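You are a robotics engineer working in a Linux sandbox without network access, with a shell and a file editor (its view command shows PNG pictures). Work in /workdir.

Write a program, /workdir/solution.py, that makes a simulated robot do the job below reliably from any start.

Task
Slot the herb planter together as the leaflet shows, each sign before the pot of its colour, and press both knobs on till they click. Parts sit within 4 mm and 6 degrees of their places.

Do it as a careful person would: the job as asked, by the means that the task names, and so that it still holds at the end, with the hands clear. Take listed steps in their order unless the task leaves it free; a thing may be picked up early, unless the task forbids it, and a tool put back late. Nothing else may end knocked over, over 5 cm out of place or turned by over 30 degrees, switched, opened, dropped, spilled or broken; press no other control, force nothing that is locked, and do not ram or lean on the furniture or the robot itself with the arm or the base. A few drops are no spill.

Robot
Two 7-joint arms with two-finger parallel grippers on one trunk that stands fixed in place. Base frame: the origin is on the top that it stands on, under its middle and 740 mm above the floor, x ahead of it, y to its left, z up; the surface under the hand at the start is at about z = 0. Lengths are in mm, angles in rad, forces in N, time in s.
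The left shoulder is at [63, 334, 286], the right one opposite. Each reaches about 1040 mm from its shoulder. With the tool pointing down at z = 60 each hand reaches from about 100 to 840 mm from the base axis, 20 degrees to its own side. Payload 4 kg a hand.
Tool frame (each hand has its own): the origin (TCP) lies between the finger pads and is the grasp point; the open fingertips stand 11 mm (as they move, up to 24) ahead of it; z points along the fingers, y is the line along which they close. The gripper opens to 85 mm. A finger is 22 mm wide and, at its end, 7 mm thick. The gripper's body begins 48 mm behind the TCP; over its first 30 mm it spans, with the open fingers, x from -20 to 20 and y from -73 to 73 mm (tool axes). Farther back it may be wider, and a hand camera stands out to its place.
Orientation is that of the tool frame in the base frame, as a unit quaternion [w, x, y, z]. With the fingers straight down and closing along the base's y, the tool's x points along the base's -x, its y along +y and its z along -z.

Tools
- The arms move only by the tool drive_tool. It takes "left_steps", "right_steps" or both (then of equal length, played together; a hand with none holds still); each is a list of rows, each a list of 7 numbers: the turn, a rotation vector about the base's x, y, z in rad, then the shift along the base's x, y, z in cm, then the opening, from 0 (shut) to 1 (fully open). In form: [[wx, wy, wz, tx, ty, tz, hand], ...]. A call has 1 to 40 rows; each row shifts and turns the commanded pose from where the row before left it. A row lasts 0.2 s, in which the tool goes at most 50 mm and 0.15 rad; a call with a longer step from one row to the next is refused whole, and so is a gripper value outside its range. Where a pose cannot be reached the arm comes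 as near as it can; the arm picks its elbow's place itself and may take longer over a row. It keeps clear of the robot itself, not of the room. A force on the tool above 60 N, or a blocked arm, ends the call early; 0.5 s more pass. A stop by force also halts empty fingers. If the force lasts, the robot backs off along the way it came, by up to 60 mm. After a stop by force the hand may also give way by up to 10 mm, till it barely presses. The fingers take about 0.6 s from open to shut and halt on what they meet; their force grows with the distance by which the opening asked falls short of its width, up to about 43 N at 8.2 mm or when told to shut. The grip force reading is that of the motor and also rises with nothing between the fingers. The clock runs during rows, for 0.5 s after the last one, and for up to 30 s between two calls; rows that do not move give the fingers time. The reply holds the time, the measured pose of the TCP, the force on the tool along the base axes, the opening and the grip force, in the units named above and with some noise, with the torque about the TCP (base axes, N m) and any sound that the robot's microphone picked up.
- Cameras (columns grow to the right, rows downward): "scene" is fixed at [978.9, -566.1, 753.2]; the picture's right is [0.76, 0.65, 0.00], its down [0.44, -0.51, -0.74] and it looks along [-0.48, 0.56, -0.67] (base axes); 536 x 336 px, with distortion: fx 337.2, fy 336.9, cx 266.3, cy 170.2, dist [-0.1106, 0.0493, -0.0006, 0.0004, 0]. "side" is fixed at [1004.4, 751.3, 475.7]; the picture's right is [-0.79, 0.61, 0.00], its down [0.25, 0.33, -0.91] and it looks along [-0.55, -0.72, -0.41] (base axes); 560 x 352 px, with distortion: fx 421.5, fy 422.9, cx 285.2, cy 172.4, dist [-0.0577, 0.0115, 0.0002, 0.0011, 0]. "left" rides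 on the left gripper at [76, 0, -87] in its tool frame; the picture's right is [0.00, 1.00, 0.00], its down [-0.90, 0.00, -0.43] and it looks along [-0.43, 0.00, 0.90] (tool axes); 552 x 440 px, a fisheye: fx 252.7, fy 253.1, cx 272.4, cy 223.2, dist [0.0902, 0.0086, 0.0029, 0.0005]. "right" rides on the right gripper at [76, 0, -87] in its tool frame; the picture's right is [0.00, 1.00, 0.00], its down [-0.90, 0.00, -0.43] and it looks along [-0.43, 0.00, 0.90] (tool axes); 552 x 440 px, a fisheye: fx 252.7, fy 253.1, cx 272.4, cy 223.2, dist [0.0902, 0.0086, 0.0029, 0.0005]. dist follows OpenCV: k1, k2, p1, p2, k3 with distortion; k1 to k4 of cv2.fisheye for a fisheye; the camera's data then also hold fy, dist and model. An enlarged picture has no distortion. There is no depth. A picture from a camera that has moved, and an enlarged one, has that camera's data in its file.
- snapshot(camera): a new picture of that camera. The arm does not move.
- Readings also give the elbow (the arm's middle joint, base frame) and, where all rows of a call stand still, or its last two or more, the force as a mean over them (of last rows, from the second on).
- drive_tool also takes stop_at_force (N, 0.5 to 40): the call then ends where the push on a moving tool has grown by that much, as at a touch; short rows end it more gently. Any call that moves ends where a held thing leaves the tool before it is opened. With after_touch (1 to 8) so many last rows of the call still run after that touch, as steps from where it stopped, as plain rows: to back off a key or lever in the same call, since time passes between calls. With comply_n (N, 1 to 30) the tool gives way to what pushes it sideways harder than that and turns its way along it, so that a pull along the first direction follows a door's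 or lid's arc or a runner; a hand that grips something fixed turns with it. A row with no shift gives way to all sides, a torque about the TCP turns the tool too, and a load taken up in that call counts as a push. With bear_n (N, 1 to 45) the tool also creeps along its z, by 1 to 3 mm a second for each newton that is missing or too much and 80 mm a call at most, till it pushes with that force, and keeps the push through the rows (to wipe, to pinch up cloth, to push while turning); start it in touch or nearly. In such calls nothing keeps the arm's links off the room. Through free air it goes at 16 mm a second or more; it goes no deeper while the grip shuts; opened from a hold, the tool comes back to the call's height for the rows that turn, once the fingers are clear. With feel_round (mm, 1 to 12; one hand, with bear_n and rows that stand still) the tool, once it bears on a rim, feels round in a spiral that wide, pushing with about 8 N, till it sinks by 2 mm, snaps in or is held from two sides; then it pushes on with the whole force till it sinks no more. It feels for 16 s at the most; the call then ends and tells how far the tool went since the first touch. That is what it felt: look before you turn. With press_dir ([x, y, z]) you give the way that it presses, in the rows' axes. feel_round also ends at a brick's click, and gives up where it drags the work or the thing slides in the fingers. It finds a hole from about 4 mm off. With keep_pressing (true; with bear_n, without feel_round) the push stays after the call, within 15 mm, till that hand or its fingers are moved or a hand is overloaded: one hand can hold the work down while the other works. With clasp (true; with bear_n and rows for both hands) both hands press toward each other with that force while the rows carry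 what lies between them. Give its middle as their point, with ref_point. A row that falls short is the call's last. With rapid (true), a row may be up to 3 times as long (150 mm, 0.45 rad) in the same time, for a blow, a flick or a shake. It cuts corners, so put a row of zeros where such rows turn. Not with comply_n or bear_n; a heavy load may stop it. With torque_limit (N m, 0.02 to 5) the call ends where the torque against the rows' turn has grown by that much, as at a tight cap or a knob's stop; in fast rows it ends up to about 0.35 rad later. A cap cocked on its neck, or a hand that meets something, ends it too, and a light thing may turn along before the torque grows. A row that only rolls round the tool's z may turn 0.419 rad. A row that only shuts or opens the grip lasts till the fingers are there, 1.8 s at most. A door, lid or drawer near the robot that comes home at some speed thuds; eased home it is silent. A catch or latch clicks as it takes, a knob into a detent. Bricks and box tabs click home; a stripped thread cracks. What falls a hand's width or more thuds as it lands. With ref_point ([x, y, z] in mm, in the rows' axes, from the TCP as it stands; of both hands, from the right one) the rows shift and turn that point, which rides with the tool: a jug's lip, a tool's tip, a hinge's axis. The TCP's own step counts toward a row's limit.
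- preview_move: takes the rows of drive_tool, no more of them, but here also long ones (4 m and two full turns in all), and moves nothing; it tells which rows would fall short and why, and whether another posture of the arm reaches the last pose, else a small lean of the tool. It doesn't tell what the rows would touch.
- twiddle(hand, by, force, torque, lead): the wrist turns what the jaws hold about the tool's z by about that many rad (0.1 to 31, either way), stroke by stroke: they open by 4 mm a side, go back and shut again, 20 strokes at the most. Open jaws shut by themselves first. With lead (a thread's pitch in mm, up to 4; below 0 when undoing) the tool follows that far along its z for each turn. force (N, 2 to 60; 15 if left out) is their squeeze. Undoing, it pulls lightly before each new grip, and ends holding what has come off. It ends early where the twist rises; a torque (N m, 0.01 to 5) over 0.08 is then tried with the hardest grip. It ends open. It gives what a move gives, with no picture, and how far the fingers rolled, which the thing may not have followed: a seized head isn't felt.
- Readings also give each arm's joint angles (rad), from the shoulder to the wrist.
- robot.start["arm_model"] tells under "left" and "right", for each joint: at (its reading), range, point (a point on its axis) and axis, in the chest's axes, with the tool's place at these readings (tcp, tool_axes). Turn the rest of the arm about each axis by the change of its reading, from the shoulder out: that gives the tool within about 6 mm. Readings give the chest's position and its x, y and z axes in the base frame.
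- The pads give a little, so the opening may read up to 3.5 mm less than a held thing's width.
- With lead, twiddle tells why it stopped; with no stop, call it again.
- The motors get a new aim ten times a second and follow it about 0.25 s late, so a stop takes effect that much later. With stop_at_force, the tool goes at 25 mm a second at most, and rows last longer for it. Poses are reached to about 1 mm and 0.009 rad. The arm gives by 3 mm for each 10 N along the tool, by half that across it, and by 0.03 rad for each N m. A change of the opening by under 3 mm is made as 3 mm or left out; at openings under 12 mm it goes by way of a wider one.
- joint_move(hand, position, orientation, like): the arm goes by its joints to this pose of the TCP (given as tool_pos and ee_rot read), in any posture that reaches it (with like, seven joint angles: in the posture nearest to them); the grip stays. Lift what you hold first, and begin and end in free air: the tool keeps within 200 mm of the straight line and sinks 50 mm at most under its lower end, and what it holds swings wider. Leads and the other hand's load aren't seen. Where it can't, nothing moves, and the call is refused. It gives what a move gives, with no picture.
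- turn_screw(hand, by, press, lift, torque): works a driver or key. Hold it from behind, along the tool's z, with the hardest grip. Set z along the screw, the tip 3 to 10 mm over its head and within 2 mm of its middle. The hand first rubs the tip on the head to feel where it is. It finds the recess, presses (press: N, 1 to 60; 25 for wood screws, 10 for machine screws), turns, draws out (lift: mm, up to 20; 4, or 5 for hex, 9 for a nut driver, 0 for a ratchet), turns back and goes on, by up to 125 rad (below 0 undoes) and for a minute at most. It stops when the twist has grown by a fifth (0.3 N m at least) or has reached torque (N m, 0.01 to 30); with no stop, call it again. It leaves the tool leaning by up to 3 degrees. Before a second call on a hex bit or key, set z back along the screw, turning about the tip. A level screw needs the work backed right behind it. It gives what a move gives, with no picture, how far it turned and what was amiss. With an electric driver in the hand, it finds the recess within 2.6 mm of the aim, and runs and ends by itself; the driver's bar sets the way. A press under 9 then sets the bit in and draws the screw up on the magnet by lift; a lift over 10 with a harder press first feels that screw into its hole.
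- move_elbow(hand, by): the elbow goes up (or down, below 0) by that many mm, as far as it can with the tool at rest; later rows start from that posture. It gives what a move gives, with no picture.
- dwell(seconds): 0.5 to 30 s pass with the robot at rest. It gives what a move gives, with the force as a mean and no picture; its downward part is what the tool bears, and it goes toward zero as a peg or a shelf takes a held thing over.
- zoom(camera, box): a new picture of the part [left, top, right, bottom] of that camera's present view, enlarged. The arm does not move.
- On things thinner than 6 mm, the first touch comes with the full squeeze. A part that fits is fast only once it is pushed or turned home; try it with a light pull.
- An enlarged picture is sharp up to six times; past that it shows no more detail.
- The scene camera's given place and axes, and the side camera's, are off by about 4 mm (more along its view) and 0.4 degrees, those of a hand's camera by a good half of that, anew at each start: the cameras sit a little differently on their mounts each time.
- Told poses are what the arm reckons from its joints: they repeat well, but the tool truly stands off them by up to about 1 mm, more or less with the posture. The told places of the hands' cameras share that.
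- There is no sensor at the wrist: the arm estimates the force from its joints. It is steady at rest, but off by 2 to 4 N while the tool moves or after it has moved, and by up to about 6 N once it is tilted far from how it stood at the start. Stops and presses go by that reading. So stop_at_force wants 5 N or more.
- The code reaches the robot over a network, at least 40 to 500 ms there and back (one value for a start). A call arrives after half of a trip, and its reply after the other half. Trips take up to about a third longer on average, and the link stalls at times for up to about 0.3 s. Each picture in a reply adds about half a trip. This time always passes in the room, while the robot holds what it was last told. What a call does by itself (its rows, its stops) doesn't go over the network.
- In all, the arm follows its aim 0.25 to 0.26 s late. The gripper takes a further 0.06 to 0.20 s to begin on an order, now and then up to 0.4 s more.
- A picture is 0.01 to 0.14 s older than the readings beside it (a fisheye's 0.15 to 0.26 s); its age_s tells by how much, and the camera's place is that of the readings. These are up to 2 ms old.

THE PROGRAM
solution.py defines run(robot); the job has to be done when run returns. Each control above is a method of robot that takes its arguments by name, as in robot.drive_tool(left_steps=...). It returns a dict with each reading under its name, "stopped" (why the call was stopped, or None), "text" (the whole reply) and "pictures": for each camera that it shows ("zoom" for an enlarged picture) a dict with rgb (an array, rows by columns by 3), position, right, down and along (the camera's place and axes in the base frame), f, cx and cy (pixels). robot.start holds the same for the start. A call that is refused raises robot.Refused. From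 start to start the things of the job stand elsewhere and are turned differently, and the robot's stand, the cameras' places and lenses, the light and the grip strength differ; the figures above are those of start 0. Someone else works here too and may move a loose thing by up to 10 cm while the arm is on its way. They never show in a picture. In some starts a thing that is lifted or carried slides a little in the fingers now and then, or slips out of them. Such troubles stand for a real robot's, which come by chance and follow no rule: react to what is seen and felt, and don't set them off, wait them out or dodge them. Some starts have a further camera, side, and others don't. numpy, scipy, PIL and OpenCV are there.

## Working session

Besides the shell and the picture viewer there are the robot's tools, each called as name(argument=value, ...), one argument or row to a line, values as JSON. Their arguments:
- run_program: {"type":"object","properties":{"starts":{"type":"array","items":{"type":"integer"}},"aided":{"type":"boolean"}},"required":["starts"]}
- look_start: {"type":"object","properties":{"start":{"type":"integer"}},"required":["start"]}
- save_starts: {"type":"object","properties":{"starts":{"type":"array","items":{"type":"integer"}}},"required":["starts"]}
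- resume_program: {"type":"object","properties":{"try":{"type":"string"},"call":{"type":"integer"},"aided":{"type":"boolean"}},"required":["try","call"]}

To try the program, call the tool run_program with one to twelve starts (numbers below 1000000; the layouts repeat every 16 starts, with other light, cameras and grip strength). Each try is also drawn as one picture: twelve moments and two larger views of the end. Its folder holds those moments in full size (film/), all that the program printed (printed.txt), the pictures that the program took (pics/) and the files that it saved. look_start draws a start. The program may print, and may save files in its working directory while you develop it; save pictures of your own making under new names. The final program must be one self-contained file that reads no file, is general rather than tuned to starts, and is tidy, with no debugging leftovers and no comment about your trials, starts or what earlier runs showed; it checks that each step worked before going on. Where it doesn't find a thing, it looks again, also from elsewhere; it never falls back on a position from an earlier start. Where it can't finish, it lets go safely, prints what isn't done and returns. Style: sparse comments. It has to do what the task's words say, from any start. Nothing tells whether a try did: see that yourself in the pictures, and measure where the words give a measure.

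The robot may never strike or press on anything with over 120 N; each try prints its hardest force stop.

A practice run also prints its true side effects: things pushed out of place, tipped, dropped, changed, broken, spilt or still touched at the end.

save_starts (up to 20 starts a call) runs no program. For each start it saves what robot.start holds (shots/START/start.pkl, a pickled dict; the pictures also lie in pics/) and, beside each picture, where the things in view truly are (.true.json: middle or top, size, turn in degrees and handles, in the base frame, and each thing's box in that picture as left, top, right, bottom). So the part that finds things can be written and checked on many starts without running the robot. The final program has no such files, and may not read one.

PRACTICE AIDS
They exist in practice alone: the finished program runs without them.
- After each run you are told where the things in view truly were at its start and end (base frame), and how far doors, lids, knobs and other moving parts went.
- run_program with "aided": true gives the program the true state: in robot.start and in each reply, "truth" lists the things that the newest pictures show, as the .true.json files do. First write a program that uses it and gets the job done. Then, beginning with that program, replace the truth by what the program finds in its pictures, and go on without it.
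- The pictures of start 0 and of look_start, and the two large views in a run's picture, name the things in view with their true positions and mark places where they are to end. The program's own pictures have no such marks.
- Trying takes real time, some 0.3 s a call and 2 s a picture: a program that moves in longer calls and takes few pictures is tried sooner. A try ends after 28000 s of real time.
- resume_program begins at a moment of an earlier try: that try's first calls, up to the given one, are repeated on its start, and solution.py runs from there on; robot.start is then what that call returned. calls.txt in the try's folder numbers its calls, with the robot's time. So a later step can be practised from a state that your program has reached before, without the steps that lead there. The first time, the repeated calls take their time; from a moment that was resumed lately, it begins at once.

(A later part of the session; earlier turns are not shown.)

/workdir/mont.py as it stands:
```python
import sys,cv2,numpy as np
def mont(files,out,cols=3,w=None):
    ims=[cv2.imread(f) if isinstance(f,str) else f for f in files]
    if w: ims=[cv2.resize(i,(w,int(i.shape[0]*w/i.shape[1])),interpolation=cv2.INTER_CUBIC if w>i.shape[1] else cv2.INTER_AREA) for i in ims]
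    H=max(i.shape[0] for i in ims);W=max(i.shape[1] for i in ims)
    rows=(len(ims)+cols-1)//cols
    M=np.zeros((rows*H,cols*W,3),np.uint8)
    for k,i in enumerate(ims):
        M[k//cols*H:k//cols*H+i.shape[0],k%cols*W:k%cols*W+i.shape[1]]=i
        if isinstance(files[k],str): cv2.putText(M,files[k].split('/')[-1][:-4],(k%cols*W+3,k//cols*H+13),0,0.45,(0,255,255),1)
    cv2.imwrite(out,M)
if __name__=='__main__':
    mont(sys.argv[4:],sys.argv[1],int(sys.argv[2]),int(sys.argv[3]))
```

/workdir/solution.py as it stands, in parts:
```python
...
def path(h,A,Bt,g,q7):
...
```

View /tmp/a.png

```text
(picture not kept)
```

View /tmp/b.png

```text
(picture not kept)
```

```bash
cd /workdir; mkdir -p src
cat > src/a_shapes.py <<'E'
"""Slots the herb planter together, guided by fitting part models to camera pictures."""
from functools import lru_cache

import cv2
import numpy as np
from scipy.spatial.transform import Rotation

X, Y, Z = np.eye(3)
HANDS = ("left", "right")
COLOURS = ("green", "orange", "purple")
MATERIALS = ("wood", "burnt", "black", "board") + COLOURS
WOOD, BURNT, BLACK, BOARD = range(4)


# ---------------------------------------------------------------- poses (4 x 4, mm)

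def pose(rotation=np.eye(3), position=(0, 0, 0)):
    T = np.eye(4)
    T[:3, :3], T[:3, 3] = rotation, position
    return T


def shift(x=0.0, y=0.0, z=0.0):
    return pose(position=(x, y, z))


def rot(vector):
    return Rotation.from_rotvec(vector).as_matrix()


def rotvec(R):
    return Rotation.from_matrix(R).as_rotvec()


def turn(axis, degrees):
    return pose(rot(axis * np.radians(degrees)))


def inv(T):
    return pose(T[:3, :3].T, -T[:3, :3].T @ T[:3, 3])


def apply(T, points):
    return np.asarray(points) @ T[:3, :3].T + T[:3, 3]


def norm(v):
    return np.linalg.norm(v, axis=-1)


def unit(v):
    return v / np.maximum(norm(v), 1e-12)[..., None]


def heading(T):
    return np.degrees(np.arctan2(T[1, 0], T[0, 0]))


def angle(a, b):
    return np.degrees(np.arccos(np.clip(unit(a) @ unit(b), -1, 1)))


def swing(a, b):
    """The shortest turn, as a rotation vector, that takes direction a to b."""
    return unit(np.cross(a, b)) * np.radians(angle(a, b))


DOWN = turn(X, 180)


def downward(position, yaw):
    return shift(*position) @ turn(Z, yaw) @ DOWN


# ---------------------------------------------------------------- shapes

def rectangle(x, y, width, depth):
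    return [(x + i * width / 2, y + j * depth / 2) for i, j in ((-1, -1), (1, -1), (1, 1), (-1, 1))]


def circle(x, y, radius, count=32):
    return [(x + radius * np.cos(a), y + radius * np.sin(a)) for a in np.arange(count) * 2 * np.pi / count]


def mirrored(half, about=0.0):
    return [(about + p[0], *p[1:]) for p in half] + [(about - p[0], *p[1:]) for p in half[::-1]]


def edge_samples(a, b, normals, materials, sharp, step):
    """Rows of: point, tangent, both faces' normals, their materials, whether the edge is sharp."""
    count = max(1, round(norm(b - a) / step))
    points = a + (b - a) * ((np.arange(count) + 0.5) / count)[:, None]
    return np.hstack([points, np.tile(np.r_[unit(b - a), normals[0], normals[1], materials, sharp], (count, 1))])


class Profile:
    """Signed distance to a flat outline with holes; negative inside."""
    SCALE, RIM = 4, 16

    def __init__(self, loops):
        loops = [np.array([p[:2] for p in loop], float) for loop in loops]
        self.lo, self.hi = loops[0].min(0), loops[0].max(0)
        self.origin = self.lo - self.RIM
        mask = np.zeros(((self.hi - self.lo + 2 * self.RIM) * self.SCALE).astype(int)[::-1], np.uint8)
        cv2.fillPoly(mask, [np.round((p - self.origin) * self.SCALE).astype(np.int32) for p in loops], 1)
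        outer, inner = (cv2.distanceTransform(m, cv2.DIST_L2, 5) for m in (1 - mask, mask))
        self.field = (outer - np.maximum(inner - 1, 0)) / self.SCALE

    def distance(self, u, v):
        col = np.clip((u - self.origin[0]) * self.SCALE + 0.5, 0, self.field.shape[1] - 1).astype(int)
        row = np.clip((v - self.origin[1]) * self.SCALE + 0.5, 0, self.field.shape[0] - 1).astype(int)
        return self.field[row, col]


class Slab:
    """A sheet cut to an anticlockwise outline. A corner's third value is its own thickness."""

    def __init__(self, outline, thickness, frame, face, rim, holes=(), step=2.0):
        self.profile, self.half, self.frame = Profile([outline, *holes]), thickness / 2, frame
        self.lo, self.hi = np.r_[self.profile.lo, -self.half], np.r_[self.profile.hi, self.half]
        edges, skin = [], []
        for loop in [outline] + [hole[::-1] for hole in holes]:
            top = np.array([(p[0], p[1], (p[2] if len(p) > 2 else thickness) / 2) for p in loop])
            low = top * (1, 1, -1)
            out = unit(np.cross(top - np.roll(top, 1, 0), Z))
            for i in range(len(top)):
                for ring, side in ((top, Z), (low, -Z)):
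                    edges.append(edge_samples(ring[i - 1], ring[i], (side, out[i]), (face, rim), 1, step))
                skin += [np.r_[p[:2], 0, out[i], rim] for p in edges[-1][::2]]
                sharp = out[i - 1] @ out[i] < 0.9
                edges.append(edge_samples(low[i - 1], top[i - 1], (out[i - 1], out[i]), (rim, rim), sharp, step))
        u, v = np.meshgrid(*(np.linspace(a + 1.5, b - 1.5, 2 + int((b - a) / step / 2))
                             for a, b in zip(self.lo[:2], self.hi[:2])))
        inner = self.profile.distance(u, v) < -1
        for side in (1, -1):
            rest = np.tile((side * self.half, 0, 0, side, face), (inner.sum(), 1))
            skin.append(np.column_stack([u[inner], v[inner], rest]))
        self.edges, self.skin = np.vstack(edges), np.vstack(skin)

    def distance(self, p):
        return np.maximum(self.profile.distance(p[..., 0], p[..., 1]), np.abs(p[..., 2]) - self.half)


class Lathe:
    """A solid of revolution about z; the (radius, z) section runs anticlockwise."""
    FACETS = 48

    def __init__(self, section, material, step):
        self.profile, self.frame = Profile([mirrored(section)]), np.eye(4)
        radius, height = self.profile.hi
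        self.lo, self.hi = np.array([-radius, -radius, 0]), np.array([radius, radius, height])
        ring = np.array([(r, 0, z) for r, z in [(0, section[0][1]), *section, (0, section[-1][1])]], float)
        out = unit(np.cross(Y, np.diff(ring, axis=0)))
        half, both = rot(Z * np.pi / self.FACETS), (material, material)
        edges = [np.r_[ring[i], Y, out[i - 1], out[i], both, 1] for i in range(1, len(out))]
        skin = []
        for i, n in enumerate(out):
            line = edge_samples(ring[i], ring[i + 1], (half @ n, half.T @ n), both, 0, step)
            skin += [np.r_[p[:3], n, material] for p in line[::2]]
            if n[0] > 0.1:
                edges.append(line)
        turns = [turn(Z, 360 * k / self.FACETS) for k in range(self.FACETS)]
        self.edges = np.vstack([moved(T, np.vstack(edges), 3) for T in turns])
        self.skin = np.vstack([moved(T, np.vstack(skin), 1) for T in turns[::2]])

    def distance(self, p):
        return self.profile.distance(np.hypot(p[..., 0], p[..., 1]), p[..., 2])


def moved(T, rows, directions):
    rows = rows.copy()
    rows[:, :3] = apply(T, rows[:, :3])
    for k in range(3, 3 + 3 * directions, 3):
        rows[:, k:k + 3] = rows[:, k:k + 3] @ T[:3, :3].T
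    return rows


class Shape:
    def __init__(self, *solids):
        self.solids = solids
        edges = [moved(s.frame, s.edges, 3) for s in solids]
        for i, solid in enumerate(solids):
            for other in solids:
                if other is not solid:
                    edges[i] = edges[i][other.distance(apply(inv(other.frame), edges[i][:, :3])) > 0.3]
        self.edges = np.vstack(edges)
        self.skin = np.vstack([moved(s.frame, s.skin, 1) for s in solids])
        self.points = np.vstack([self.edges[self.edges[:, 14] > 0, :3], self.skin[:, :3]])
        self.lo, self.hi = self.points.min(0), self.points.max(0)
        self.middle, self.radius = (self.lo + self.hi) / 2, norm(self.hi - self.lo) / 2

    def distance(self, points):
        return np.min([s.distance(apply(inv(s.frame), points)) for s in self.solids], axis=0)

    def hides(self, T, eye, points):
        """Which points this shape, at pose T, hides from the eye."""
        hidden = np.zeros(len(points), bool)
        for solid in self.solids:
            local = inv(T @ solid.frame)
            p = apply(local, points)
            ray = apply(local, eye) - p + 1e-9
            a, b = (solid.lo - p) / ray, (solid.hi - p) / ray
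            near, far = np.minimum(a, b).max(1).clip(0), np.maximum(a, b).min(1).clip(None, 1)
            hit = np.flatnonzero((near < far) & ~hidden)
            t = near[hit, None] + (far - near)[hit, None] * np.linspace(0.1, 0.99, 20) ** 2
            hidden[hit] = (solid.distance(p[hit, None] + t[..., None] * ray[hit, None]) < -0.2).any(1)
        return hidden


def block(x, y, width, depth, bottom, top, face=BLACK, rim=BLACK, holes=()):
    return Slab(rectangle(x, y, width, depth), top - bottom, shift(z=(top + bottom) / 2), face, rim, holes)


def tenon(frame, at, width, thickness, root, tip, bevel):
    neck = tip + np.sign(root - tip) * bevel * 1.75
    half = [(width / 2 - bevel, tip, thickness - 2 * bevel), (width / 2, neck), (width / 2, root)]
    return Slab(mirrored(half if tip < root else half[::-1], at), thickness, frame, WOOD, WOOD, step=1.2)


ACROSS, ALONG = pose(np.column_stack([Y, Z, X])), turn(X, 90)


@lru_cache(None)
def shape_of(kind, colour=None):
    """A part's frame has x along the planter, z up and its origin under the part's middle."""
    ends = (-110, 110)
    if kind == "floor":
        slots = [rectangle(x, y, 6.6, 20.6) for x in ends for y in (-24, 24)]
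        return Shape(block(0, 0, 250, 104, 6, 18, WOOD, BURNT, slots))
    if kind == "panel":
        half = [(50, 11), (50, 53), (46, 53), (44.3, 50), (44.3, 35), (37.7, 35), (37.7, 50), (36, 53),
                (14, 53), (14, 127), (10, 131)]
        return Shape(Slab(mirrored(half), 6, ACROSS, WOOD, BURNT), tenon(ACROSS, 0, 10, 6, 131, 150, 1.3),
                     *(tenon(ACROSS, y, 20, 6, 11, 0, 1.3) for y in (-24, 24)))
    if kind == "rail":
        half = [(105, 0), (106.7, 3), (106.7, 18), (113.3, 18), (113.3, 3), (115, 0), (125, 0), (125, 36)]
        return Shape(Slab(mirrored(half), 6, ALONG, WOOD, BURNT))
    if kind == "deck":
        holes = [rectangle(x, 0, 7, 29) for x in ends]
        for x in (-68, 0, 68):
            holes += [circle(x, 6, 26.4), rectangle(x, -31, 12.8, 5.8)]
        return Shape(block(0, 0, 250, 104, 0, 6, WOOD, BURNT, holes))
    if kind == "bar":
        return Shape(block(0, 0, 250, 26, 0, 9, WOOD, BURNT, [rectangle(x, 0, 6.8, 10.8) for x in ends]))
    if kind == "pot":
        section = [(21, 0), (26, 50), (28, 50), (28, 62), (24.5, 62), (19, 3)]
        return Shape(Lathe(section, MATERIALS.index(colour), 4))
    if kind == "sign":
        plate = Slab(mirrored([(26, 30), (26, 50), (22, 54)]), 5, ALONG, MATERIALS.index(colour), BURNT, step=1.2)
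        return Shape(plate, tenon(ALONG, 0, 12, 5, 30, 0, 0.75))
    if kind == "knob":
        return Shape(Lathe([(6, 11), (7, 0), (11, 0), (11, 14), (8, 17)], BLACK, 1.5))
    if kind == "pot board":
        return Shape(block(0, 0, 270, 260, 0, 6, BOARD, BURNT),
                     *(block(x + dx, 66, 5, 76, 6, 28) for x in (62.5, 110.5) for dx in (-6, 6)),
                     *(block(x, y, 20, 14, 6, 24) for x, y in ((-101.5, -76), (-29.5, -62), (42.5, -76))))
    if kind == "rail board":
        return Shape(block(0, 0, 270, 260, 0, 6, BOARD, BURNT),
                     *(block(x, y + dy, 16, 5, 6, 20) for x in (-60, 60) for y in (76, 114) for dy in (-6, 6)))


def reach(opening):
    """How far the fingertips stand ahead of the TCP."""
    return np.sqrt(56.6 ** 2 - (opening / 2 - 6.3) ** 2) - 32.6


@lru_cache(None)
def palm():
    return (Slab(mirrored([(42, -95), (42, -75), (22, -47)]), 44, ACROSS, BLACK, BLACK, step=5),
            Slab(circle(0, 0, 46, 12), 265, shift(z=-227.5), BLACK, BLACK, step=10),
            block(-45, 0, 26, 36, -125, -83), block(77, 0, 40, 34, -125, -90))


@lru_cache(32)
def gripper_shape(opening):
    y, tip = opening / 2, reach(opening)
    elbow = -60 - 0.35 * opening
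    links = [(y, tip - 38), (y, tip - 46), (min(y + 2, 22), -50), (40, -88), (64 + y / 7, elbow - 10),
             (65 + y / 6, elbow), (y + 33, tip - 46), (y + 14, tip - 38)]
    outlines = ((rectangle(y + 3.5, tip - 19, 7, 38), 22, 1.5), (rectangle(y + 10.5, tip - 22, 7, 32), 15, 2),
                (links, 36, 4))
    return Shape(*palm(), *(Slab(outline, width, turn(Z, side) @ ACROSS, BLACK, BLACK, step=step)
                            for side in (0, 180) for outline, width, step in outlines))


class Part:
    def __init__(self, kind, colour=None):
        self.kind, self.colour, self.shape = kind, colour, shape_of(kind, colour)
        self.name = f"{colour} {kind}" if colour else kind
        self.T = None
        self.seat = None

    @property
    def middle(self):
        return apply(self.T, self.shape.middle)

    @property
    def points(self):
        return apply(self.T, self.shape.points)


E
cat > src/b_fit.py <<'E'
# ---------------------------------------------------------------- fitting models to pictures

class View:
    """An enlarged (pinhole) picture, its camera's pose and the grippers that may block it."""

    def __init__(self, camera, picture, mount, grippers):
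        self.camera, self.grippers = camera, grippers
        self.told = camera_pose(picture)
        self.T = self.told @ mount
        self.f, self.centre = picture["f"], np.array([picture["cx"], picture["cy"]])
        self.rgb = cv2.GaussianBlur(np.asarray(picture["rgb"], np.float32), (0, 0), 0.7)
        self.size = np.array(self.rgb.shape[1::-1])

    @property
    def eye(self):
        return self.T[:3, 3]

    def project(self, points):
        p = apply(inv(self.T), points)
        depth = np.maximum(p[..., 2], 1)
        return p[..., :2] / depth[..., None] * self.f + self.centre, depth

    def sees(self, points, blockers):
        pixel, _ = self.project(points)
        seen = ((pixel > 4) & (pixel < self.size - 5)).all(1)
        for shape, T in self.grippers + blockers:
            index = np.flatnonzero(seen)
            off_ray = np.cross(unit(points[index] - self.eye), apply(T, shape.middle) - self.eye)
            index = index[norm(off_ray) < shape.radius]
            if len(index):
                seen[index] = ~shape.hides(T, self.eye, points[index])
        return seen

    def sample(self, pixels):
        return cv2.remap(self.rgb, pixels.astype(np.float32), None, cv2.INTER_LINEAR, borderMode=cv2.BORDER_REPLICATE)


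def camera_pose(picture):
    axes = np.column_stack([picture["right"], picture["down"], picture["along"]])
    return pose(rot(rotvec(axes)), picture["position"])


class Outline:
    """The edges of a part that show in a view, each with the picture's edges that lie near it."""
    PEAKS = 4

    def __init__(self, view, part, blockers, span):
        self.view, self.part = view, part
        e = part.shape.edges
        to_eye = unit(apply(inv(part.T), view.eye) - e[:, :3])
        front = np.column_stack([(e[:, 6:9] * to_eye).sum(1), (e[:, 9:12] * to_eye).sum(1)]) > 0
        crease = front.all(1) & (e[:, 14] > 0) & ((e[:, 12] != e[:, 13]) | (part.kind == "pot"))
        keep = np.flatnonzero(crease | (front[:, 0] != front[:, 1]))
        keep = keep[view.sees(apply(part.T, e[keep, :3]), blockers)]
        e, front, to_eye, crease = e[keep], front[keep], to_eye[keep], crease[keep]
        self.local = e[:, :3]
        self.pixel, depth = view.project(apply(part.T, self.local))
        self.scale = view.f / depth
        along = view.project(apply(part.T, self.local + e[:, 3:6]))[0] - self.pixel
        self.length = np.minimum(norm(along), 1.5) / 1.5
        along = unit(along)
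        self.normal = along[:, ::-1] * (1, -1)
        if not len(e):
            return
        # The normal points away from the first face that is turned to the camera.
        other = np.where(front[:, :1], e[:, 9:12], e[:, 6:9])
        outward = view.project(apply(part.T, self.local + other))[0] - self.pixel
        self.normal *= np.where((outward * self.normal).sum(1) < 0, -1, 1)[:, None]
        inner = np.where(front[:, 0], e[:, 12], e[:, 13])
        polarity = np.isin(inner, (BURNT, BLACK)) * 1 - (crease & (inner == WOOD))
        self.scan(along, polarity, int(np.clip(span * self.scale.max(), 3, 40)) + 3)

    def scan(self, along, polarity, span):
        offsets = np.arange(-span, span + 1)
        line = self.pixel[:, None] + offsets[:, None] * self.normal[:, None]
        a, b, c = (self.view.sample(line + k * along[:, None]) for k in (-1.5, 0, 1.5))
        mean = (a + b + c) / 3
        step = (mean[:, 2:] - mean[:, :-2]) / 2
        slope, sideways = norm(step), norm(c - a)[:, 1:-1] / 3
        contrast = slope / (norm(mean[:, 1:-1]) + 40)
        strength = np.clip((contrast - 0.012) / 0.05, 0, 1) * (sideways < 0.5 * slope + 1)
        strength *= np.where(polarity[:, None] * step[..., 1] < -0.3 * slope, 0.25, 1)
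        before, here, after = slope[:, :-2], slope[:, 1:-1], slope[:, 2:]
        strength = strength[:, 1:-1] * ((here >= before) & (here > after))
        strongest = cv2.dilate(here, np.ones((1, 9), np.uint8))
        strength *= np.clip(2 * here / (strongest + 1e-6), 0, 1) ** 2
        place = offsets[2:-2] + 0.5 * (after - before) / np.maximum(2 * here - before - after, 1e-6)
        best = np.argsort(-strength, 1)[:, :self.PEAKS]
        self.peaks, self.strength = (np.take_along_axis(m, best, 1) for m in (place.clip(-99, 99), strength))

    def match(self, tolerance):
        """Per point: how many pixels off the likeliest edge lies, and how much it counts."""
        pixel, _ = self.view.project(apply(self.part.T, self.local))
        off = self.peaks - ((pixel - self.pixel) * self.normal).sum(1)[:, None]
        width = np.maximum(tolerance * self.scale, 0.8)[:, None]
        weight = self.strength * np.exp(-0.5 * (off / width) ** 2)
        best = (np.arange(len(off)), weight.argmax(1))
        return off[best], weight[best] * self.length

    def gradients(self):
        """The points, and how their pixels move along the normals as they shift in the base frame."""
        points = apply(self.part.T, self.local)
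        pixel, depth = self.view.project(points)
        back = -((pixel - self.view.centre) * self.normal).sum(1)
        return points, np.column_stack([self.normal * self.view.f, back]) / depth[:, None] @ self.view.T[:3, :3].T


class Freedom:
    """A rigid motion that a fit may give to some parts or views.

    Its spread (three turns in degrees, three shifts in mm) counts in the axes of `frame`,
    or in each member's own axes if there is none.
    """

    def __init__(self, members, turns, shifts, frame=None):
        self.members, self.frame = members, frame
        self.spread = np.r_[np.radians(turns) * np.ones(3), shifts * np.ones(3)] + 1e-6
        self.total = np.zeros(6)

    def jacobian(self, outline, points, gradients):
        for member, sign in ((outline.part, 1), (outline.view, -1)):
            if member in self.members:
                F = member.T if self.frame is None else self.frame
                g = sign * gradients @ F[:3, :3]
                return np.hstack([np.cross(apply(inv(F), points), g), g])
        return np.zeros((len(points), 6))

    def move(self, step):
        self.total += step
        D = pose(rot(step[:3]), step[3:])
        for member in self.members:
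            member.T = member.T @ D if self.frame is None else self.frame @ D @ inv(self.frame) @ member.T


def outlines(views, parts, scene, span):
    blockers = [(p.shape, p.T) for p in dict.fromkeys([*parts, *scene]) if p.T is not None]
    found = [Outline(view, part, blockers, span) for view in views for part in parts]
    return [o for o in found if len(o.local)]


def fit(views, parts, freedoms, scene=(), tolerances=(2.0, 0.8, 0.3)):
    """Moves parts and views, within their freedoms, till the models' edges lie on the pictures'."""
    prior = np.concatenate([f.spread for f in freedoms]) ** -2.0
    for tolerance in tolerances:
        found = outlines(views, parts, scene, 3 * tolerance)
        rows = []
        for o in found:
            points, gradients = o.gradients()
            rows.append(np.hstack([f.jacobian(o, points, gradients) for f in freedoms]))
        for shrink in (1, 1, 0.8, 0.6, 0.5):
            H, b = np.diag(prior), -prior * np.concatenate([f.total for f in freedoms])
            for o, J in zip(found, rows):
                off, weight = o.match(tolerance * shrink)
                H += J.T @ (J * weight[:, None])
                b += J.T @ (off * weight)
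            for f, step in zip(freedoms, np.linalg.solve(H, b).reshape(-1, 6)):
                f.move(step)


def agreement(views, part, scene=()):
    """The share of a part's visible edges that the pictures bear out."""
    found = outlines(views, [part], scene, 1)
    return sum(o.match(0.35)[1].sum() for o in found) / (sum(o.length.sum() for o in found) + 3)


E
cat > dev/tools.py <<'E'
import sys,json,glob,pickle,time,os
sys.path.insert(0,'/workdir')
from mont import mont
for _f in sorted(glob.glob('/workdir/src/*.py')): exec(compile(open(_f).read(),_f,'exec'))
np.set_printoptions(precision=2,suppress=True,linewidth=170)
def load(f):
    p={k:(np.array(v) if isinstance(v,list) else v) for k,v in json.load(open(f[:-4]+'.json')).items()};p['rgb']=cv2.imread(f)[...,::-1];return p
def mk(kind,c,yaw,colour=None):
    p=Part(kind,colour);p.T=shift(*c)@turn(Z,yaw);return p
def overlay(view,parts,scene=(),s=2,gam=.8):
    im=cv2.resize((255*(view.rgb[...,::-1]/255).clip(0,1)**gam).astype('u1'),None,fx=s,fy=s,interpolation=cv2.INTER_CUBIC)
    for o in outlines([view],parts,scene,1):
        off,w=o.match(.35)
        for p,k in zip(o.pixel,w/np.maximum(o.length,1e-6)):
            cv2.circle(im,tuple(np.round(((p+.5)*s-.5)*16).astype(int)),14,(0,255,0) if k>.4 else (0,0,255),-1,cv2.LINE_AA,4)
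    return im
def desc(T): return f'{T[:3,3]} yaw {heading(T):.2f} up {np.degrees(T[:2,2])}'
def rect(v,T,ur,vr,s=4,grid=10,gam=.7):
    u=np.arange(ur[0],ur[1],1/s);w=np.arange(vr[1],vr[0],-1/s);uu,vv=np.meshgrid(u,w)
    im=v.sample(v.project(apply(T,np.stack([uu,vv,0*uu],-1)))[0]);im=np.ascontiguousarray((255*(im[...,::-1]/255)**gam).astype('u1'));o=im.copy()
    for a in np.arange(np.ceil(ur[0]/grid)*grid,ur[1],grid):
        x=int(round((a-ur[0])*s));cv2.line(o,(x,0),(x,9999),(255,255,0),1);cv2.putText(im,'%g'%a,(x+2,10),0,.35,(0,255,255))
    for a in np.arange(np.ceil(vr[0]/grid)*grid,vr[1],grid):
        y=int(round((vr[1]-a)*s));cv2.line(o,(0,y),(9999,y),(255,255,0),1);cv2.putText(im,'%g'%a,(0,y-2),0,.35,(0,255,255))
    return cv2.addWeighted(im,.8,o,.2,0)
E
cat > /tmp/a.py <<'E'
exec(open('dev/tools.py').read())
def V(r,n): return View('right',load(f'runs/{r}/pics/{n}_zoom.png'),np.eye(4),[])
ims=[]
for n in('014','015','017'):
    v=V('006_start0',n);p=mk('floor',(435,-26,0),90);t=time.time()
    fit([v],[p],[Freedom([p],(.3,.3,2),(4,4,2))]);print(n,desc(p.T),agreement([v],p),time.time()-t)
    if n=='015':ims.append(overlay(v,[p]))
for n in('005','007','008','009'):
    v=V('006_start0',n);ps=[mk('deck',(580,-307,20),89)]
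    if n=='005': ps+=[mk('bar',(488,-305,20),89),mk('rail',(445,-304,6),89),mk('rail',(407,-303,6),89),mk('rail board',(521,-306,0),89)]
    fit([v],ps,[Freedom([p],(.3,.3,2),(4,4,2)) for p in ps])
    for p in ps:print(n,p.name,desc(p.T),agreement([v],p,ps))
    if n=='005':ims.append(overlay(v,ps))
v=V('003_start1','007');p=mk('floor',(495,29,0),66);fit([v],[p],[Freedom([v],.4,4),Freedom([p],(0,0,.5),0)],tolerances=(6,3,1,.3));print(agreement([v],p));ims.append(overlay(v,[p]))
B=shift(500,322,0)@turn(Z,93)
ps=[mk('pot board',(0,0,0),0),mk('panel',(62.5,66,6),0),mk('panel',(110.5,66,6),0)]+[mk('pot',(*c,6),0,k) for c,k in zip([(-97.5,90),(-9.5,90),(-53.5,14)],COLOURS)]+[mk('sign',(*c,6),0,k) for c,k in zip(((-101.5, -76), (-29.5, -62), (42.5, -76)),COLOURS)]
for p in ps:p.T=B@p.T
for n in('005','008'):
    v=V('003_start1',n);fit([v],ps,[Freedom([v],.4,4)],tolerances=(6,3,1,.3));print([round(agreement([v],p,ps),2) for p in ps]);ims.append(overlay(v,ps))
B=shift(520,-276,0)@turn(Z,95)
ps=[mk('rail board',(0,0,0),0),mk('rail',(0,114,6),0),mk('rail',(0,76,6),0),mk('bar',(0,33,20),0),mk('deck',(0,-59.5,20),0)]
for p in ps:p.T=B@p.T
v=V('003_start1','009');fit([v],ps,[Freedom([v],.4,4)],tolerances=(6,3,1,.3));print([round(agreement([v],p,ps),2) for p in ps]);ims.append(overlay(v,ps))
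mont([ims[0][:700],ims[1][300:1000]]+ims[2:],'/tmp/a.png',2,950)
E
python3 /tmp/a.py
```

```text
014 [434.02 -27.94  -0.22] yaw 89.73 up [-0.01 -0.09] 0.7653109401091768 0.017390966415405273
015 [433.68 -28.01  -0.42] yaw 89.68 up [-0.04 -0.11] 0.9673586139685454 0.013274431228637695
017 [433.68 -27.78  -0.32] yaw 89.80 up [0.   0.02] 0.969851832969962 0.014234066009521484
005 deck [ 579.04 -308.1    19.46] yaw 88.75 up [-0.05 -0.01] 0.7193813864066657
005 bar [ 486.93 -306.1    19.45] yaw 88.74 up [ 0.53 -0.08] 0.6613203657942044
005 rail [ 443.55 -305.      5.14] yaw 88.83 up [0.45 0.05] 0.6474020271125127
005 rail [ 406.48 -304.23    5.5 ] yaw 88.79 up [-0.03  0.02] 0.43419416513965264
005 rail board [ 521.3  -306.75   -1.23] yaw 88.62 up [0.17 0.43] 0.7100061907865137
007 deck [ 578.68 -308.18   19.66] yaw 88.73 up [-0.05 -0.05] 0.8633128936790141
008 deck [ 578.68 -308.26   19.58] yaw 88.76 up [ 0.14 -0.05] 0.7960786108169742
009 deck [ 578.82 -308.33   19.81] yaw 88.79 up [-0.01 -0.05] 0.8890459256279133
0.8088158168656797
[np.float64(0.75), np.float64(0.78), np.float64(0.84), np.float64(0.65), np.float64(0.59), np.float64(0.67), np.float64(0.78), np.float64(0.84), np.float64(0.67)]
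[np.float64(0.49), np.float64(0.84), np.float64(0.81), np.float64(0.71), np.float64(0.76), np.float64(0.77), 0.0, 0.0, np.float64(0.95)]
[np.float64(0.86), np.float64(0.59), np.float64(0.57), np.float64(0.77), np.float64(0.72)]
```

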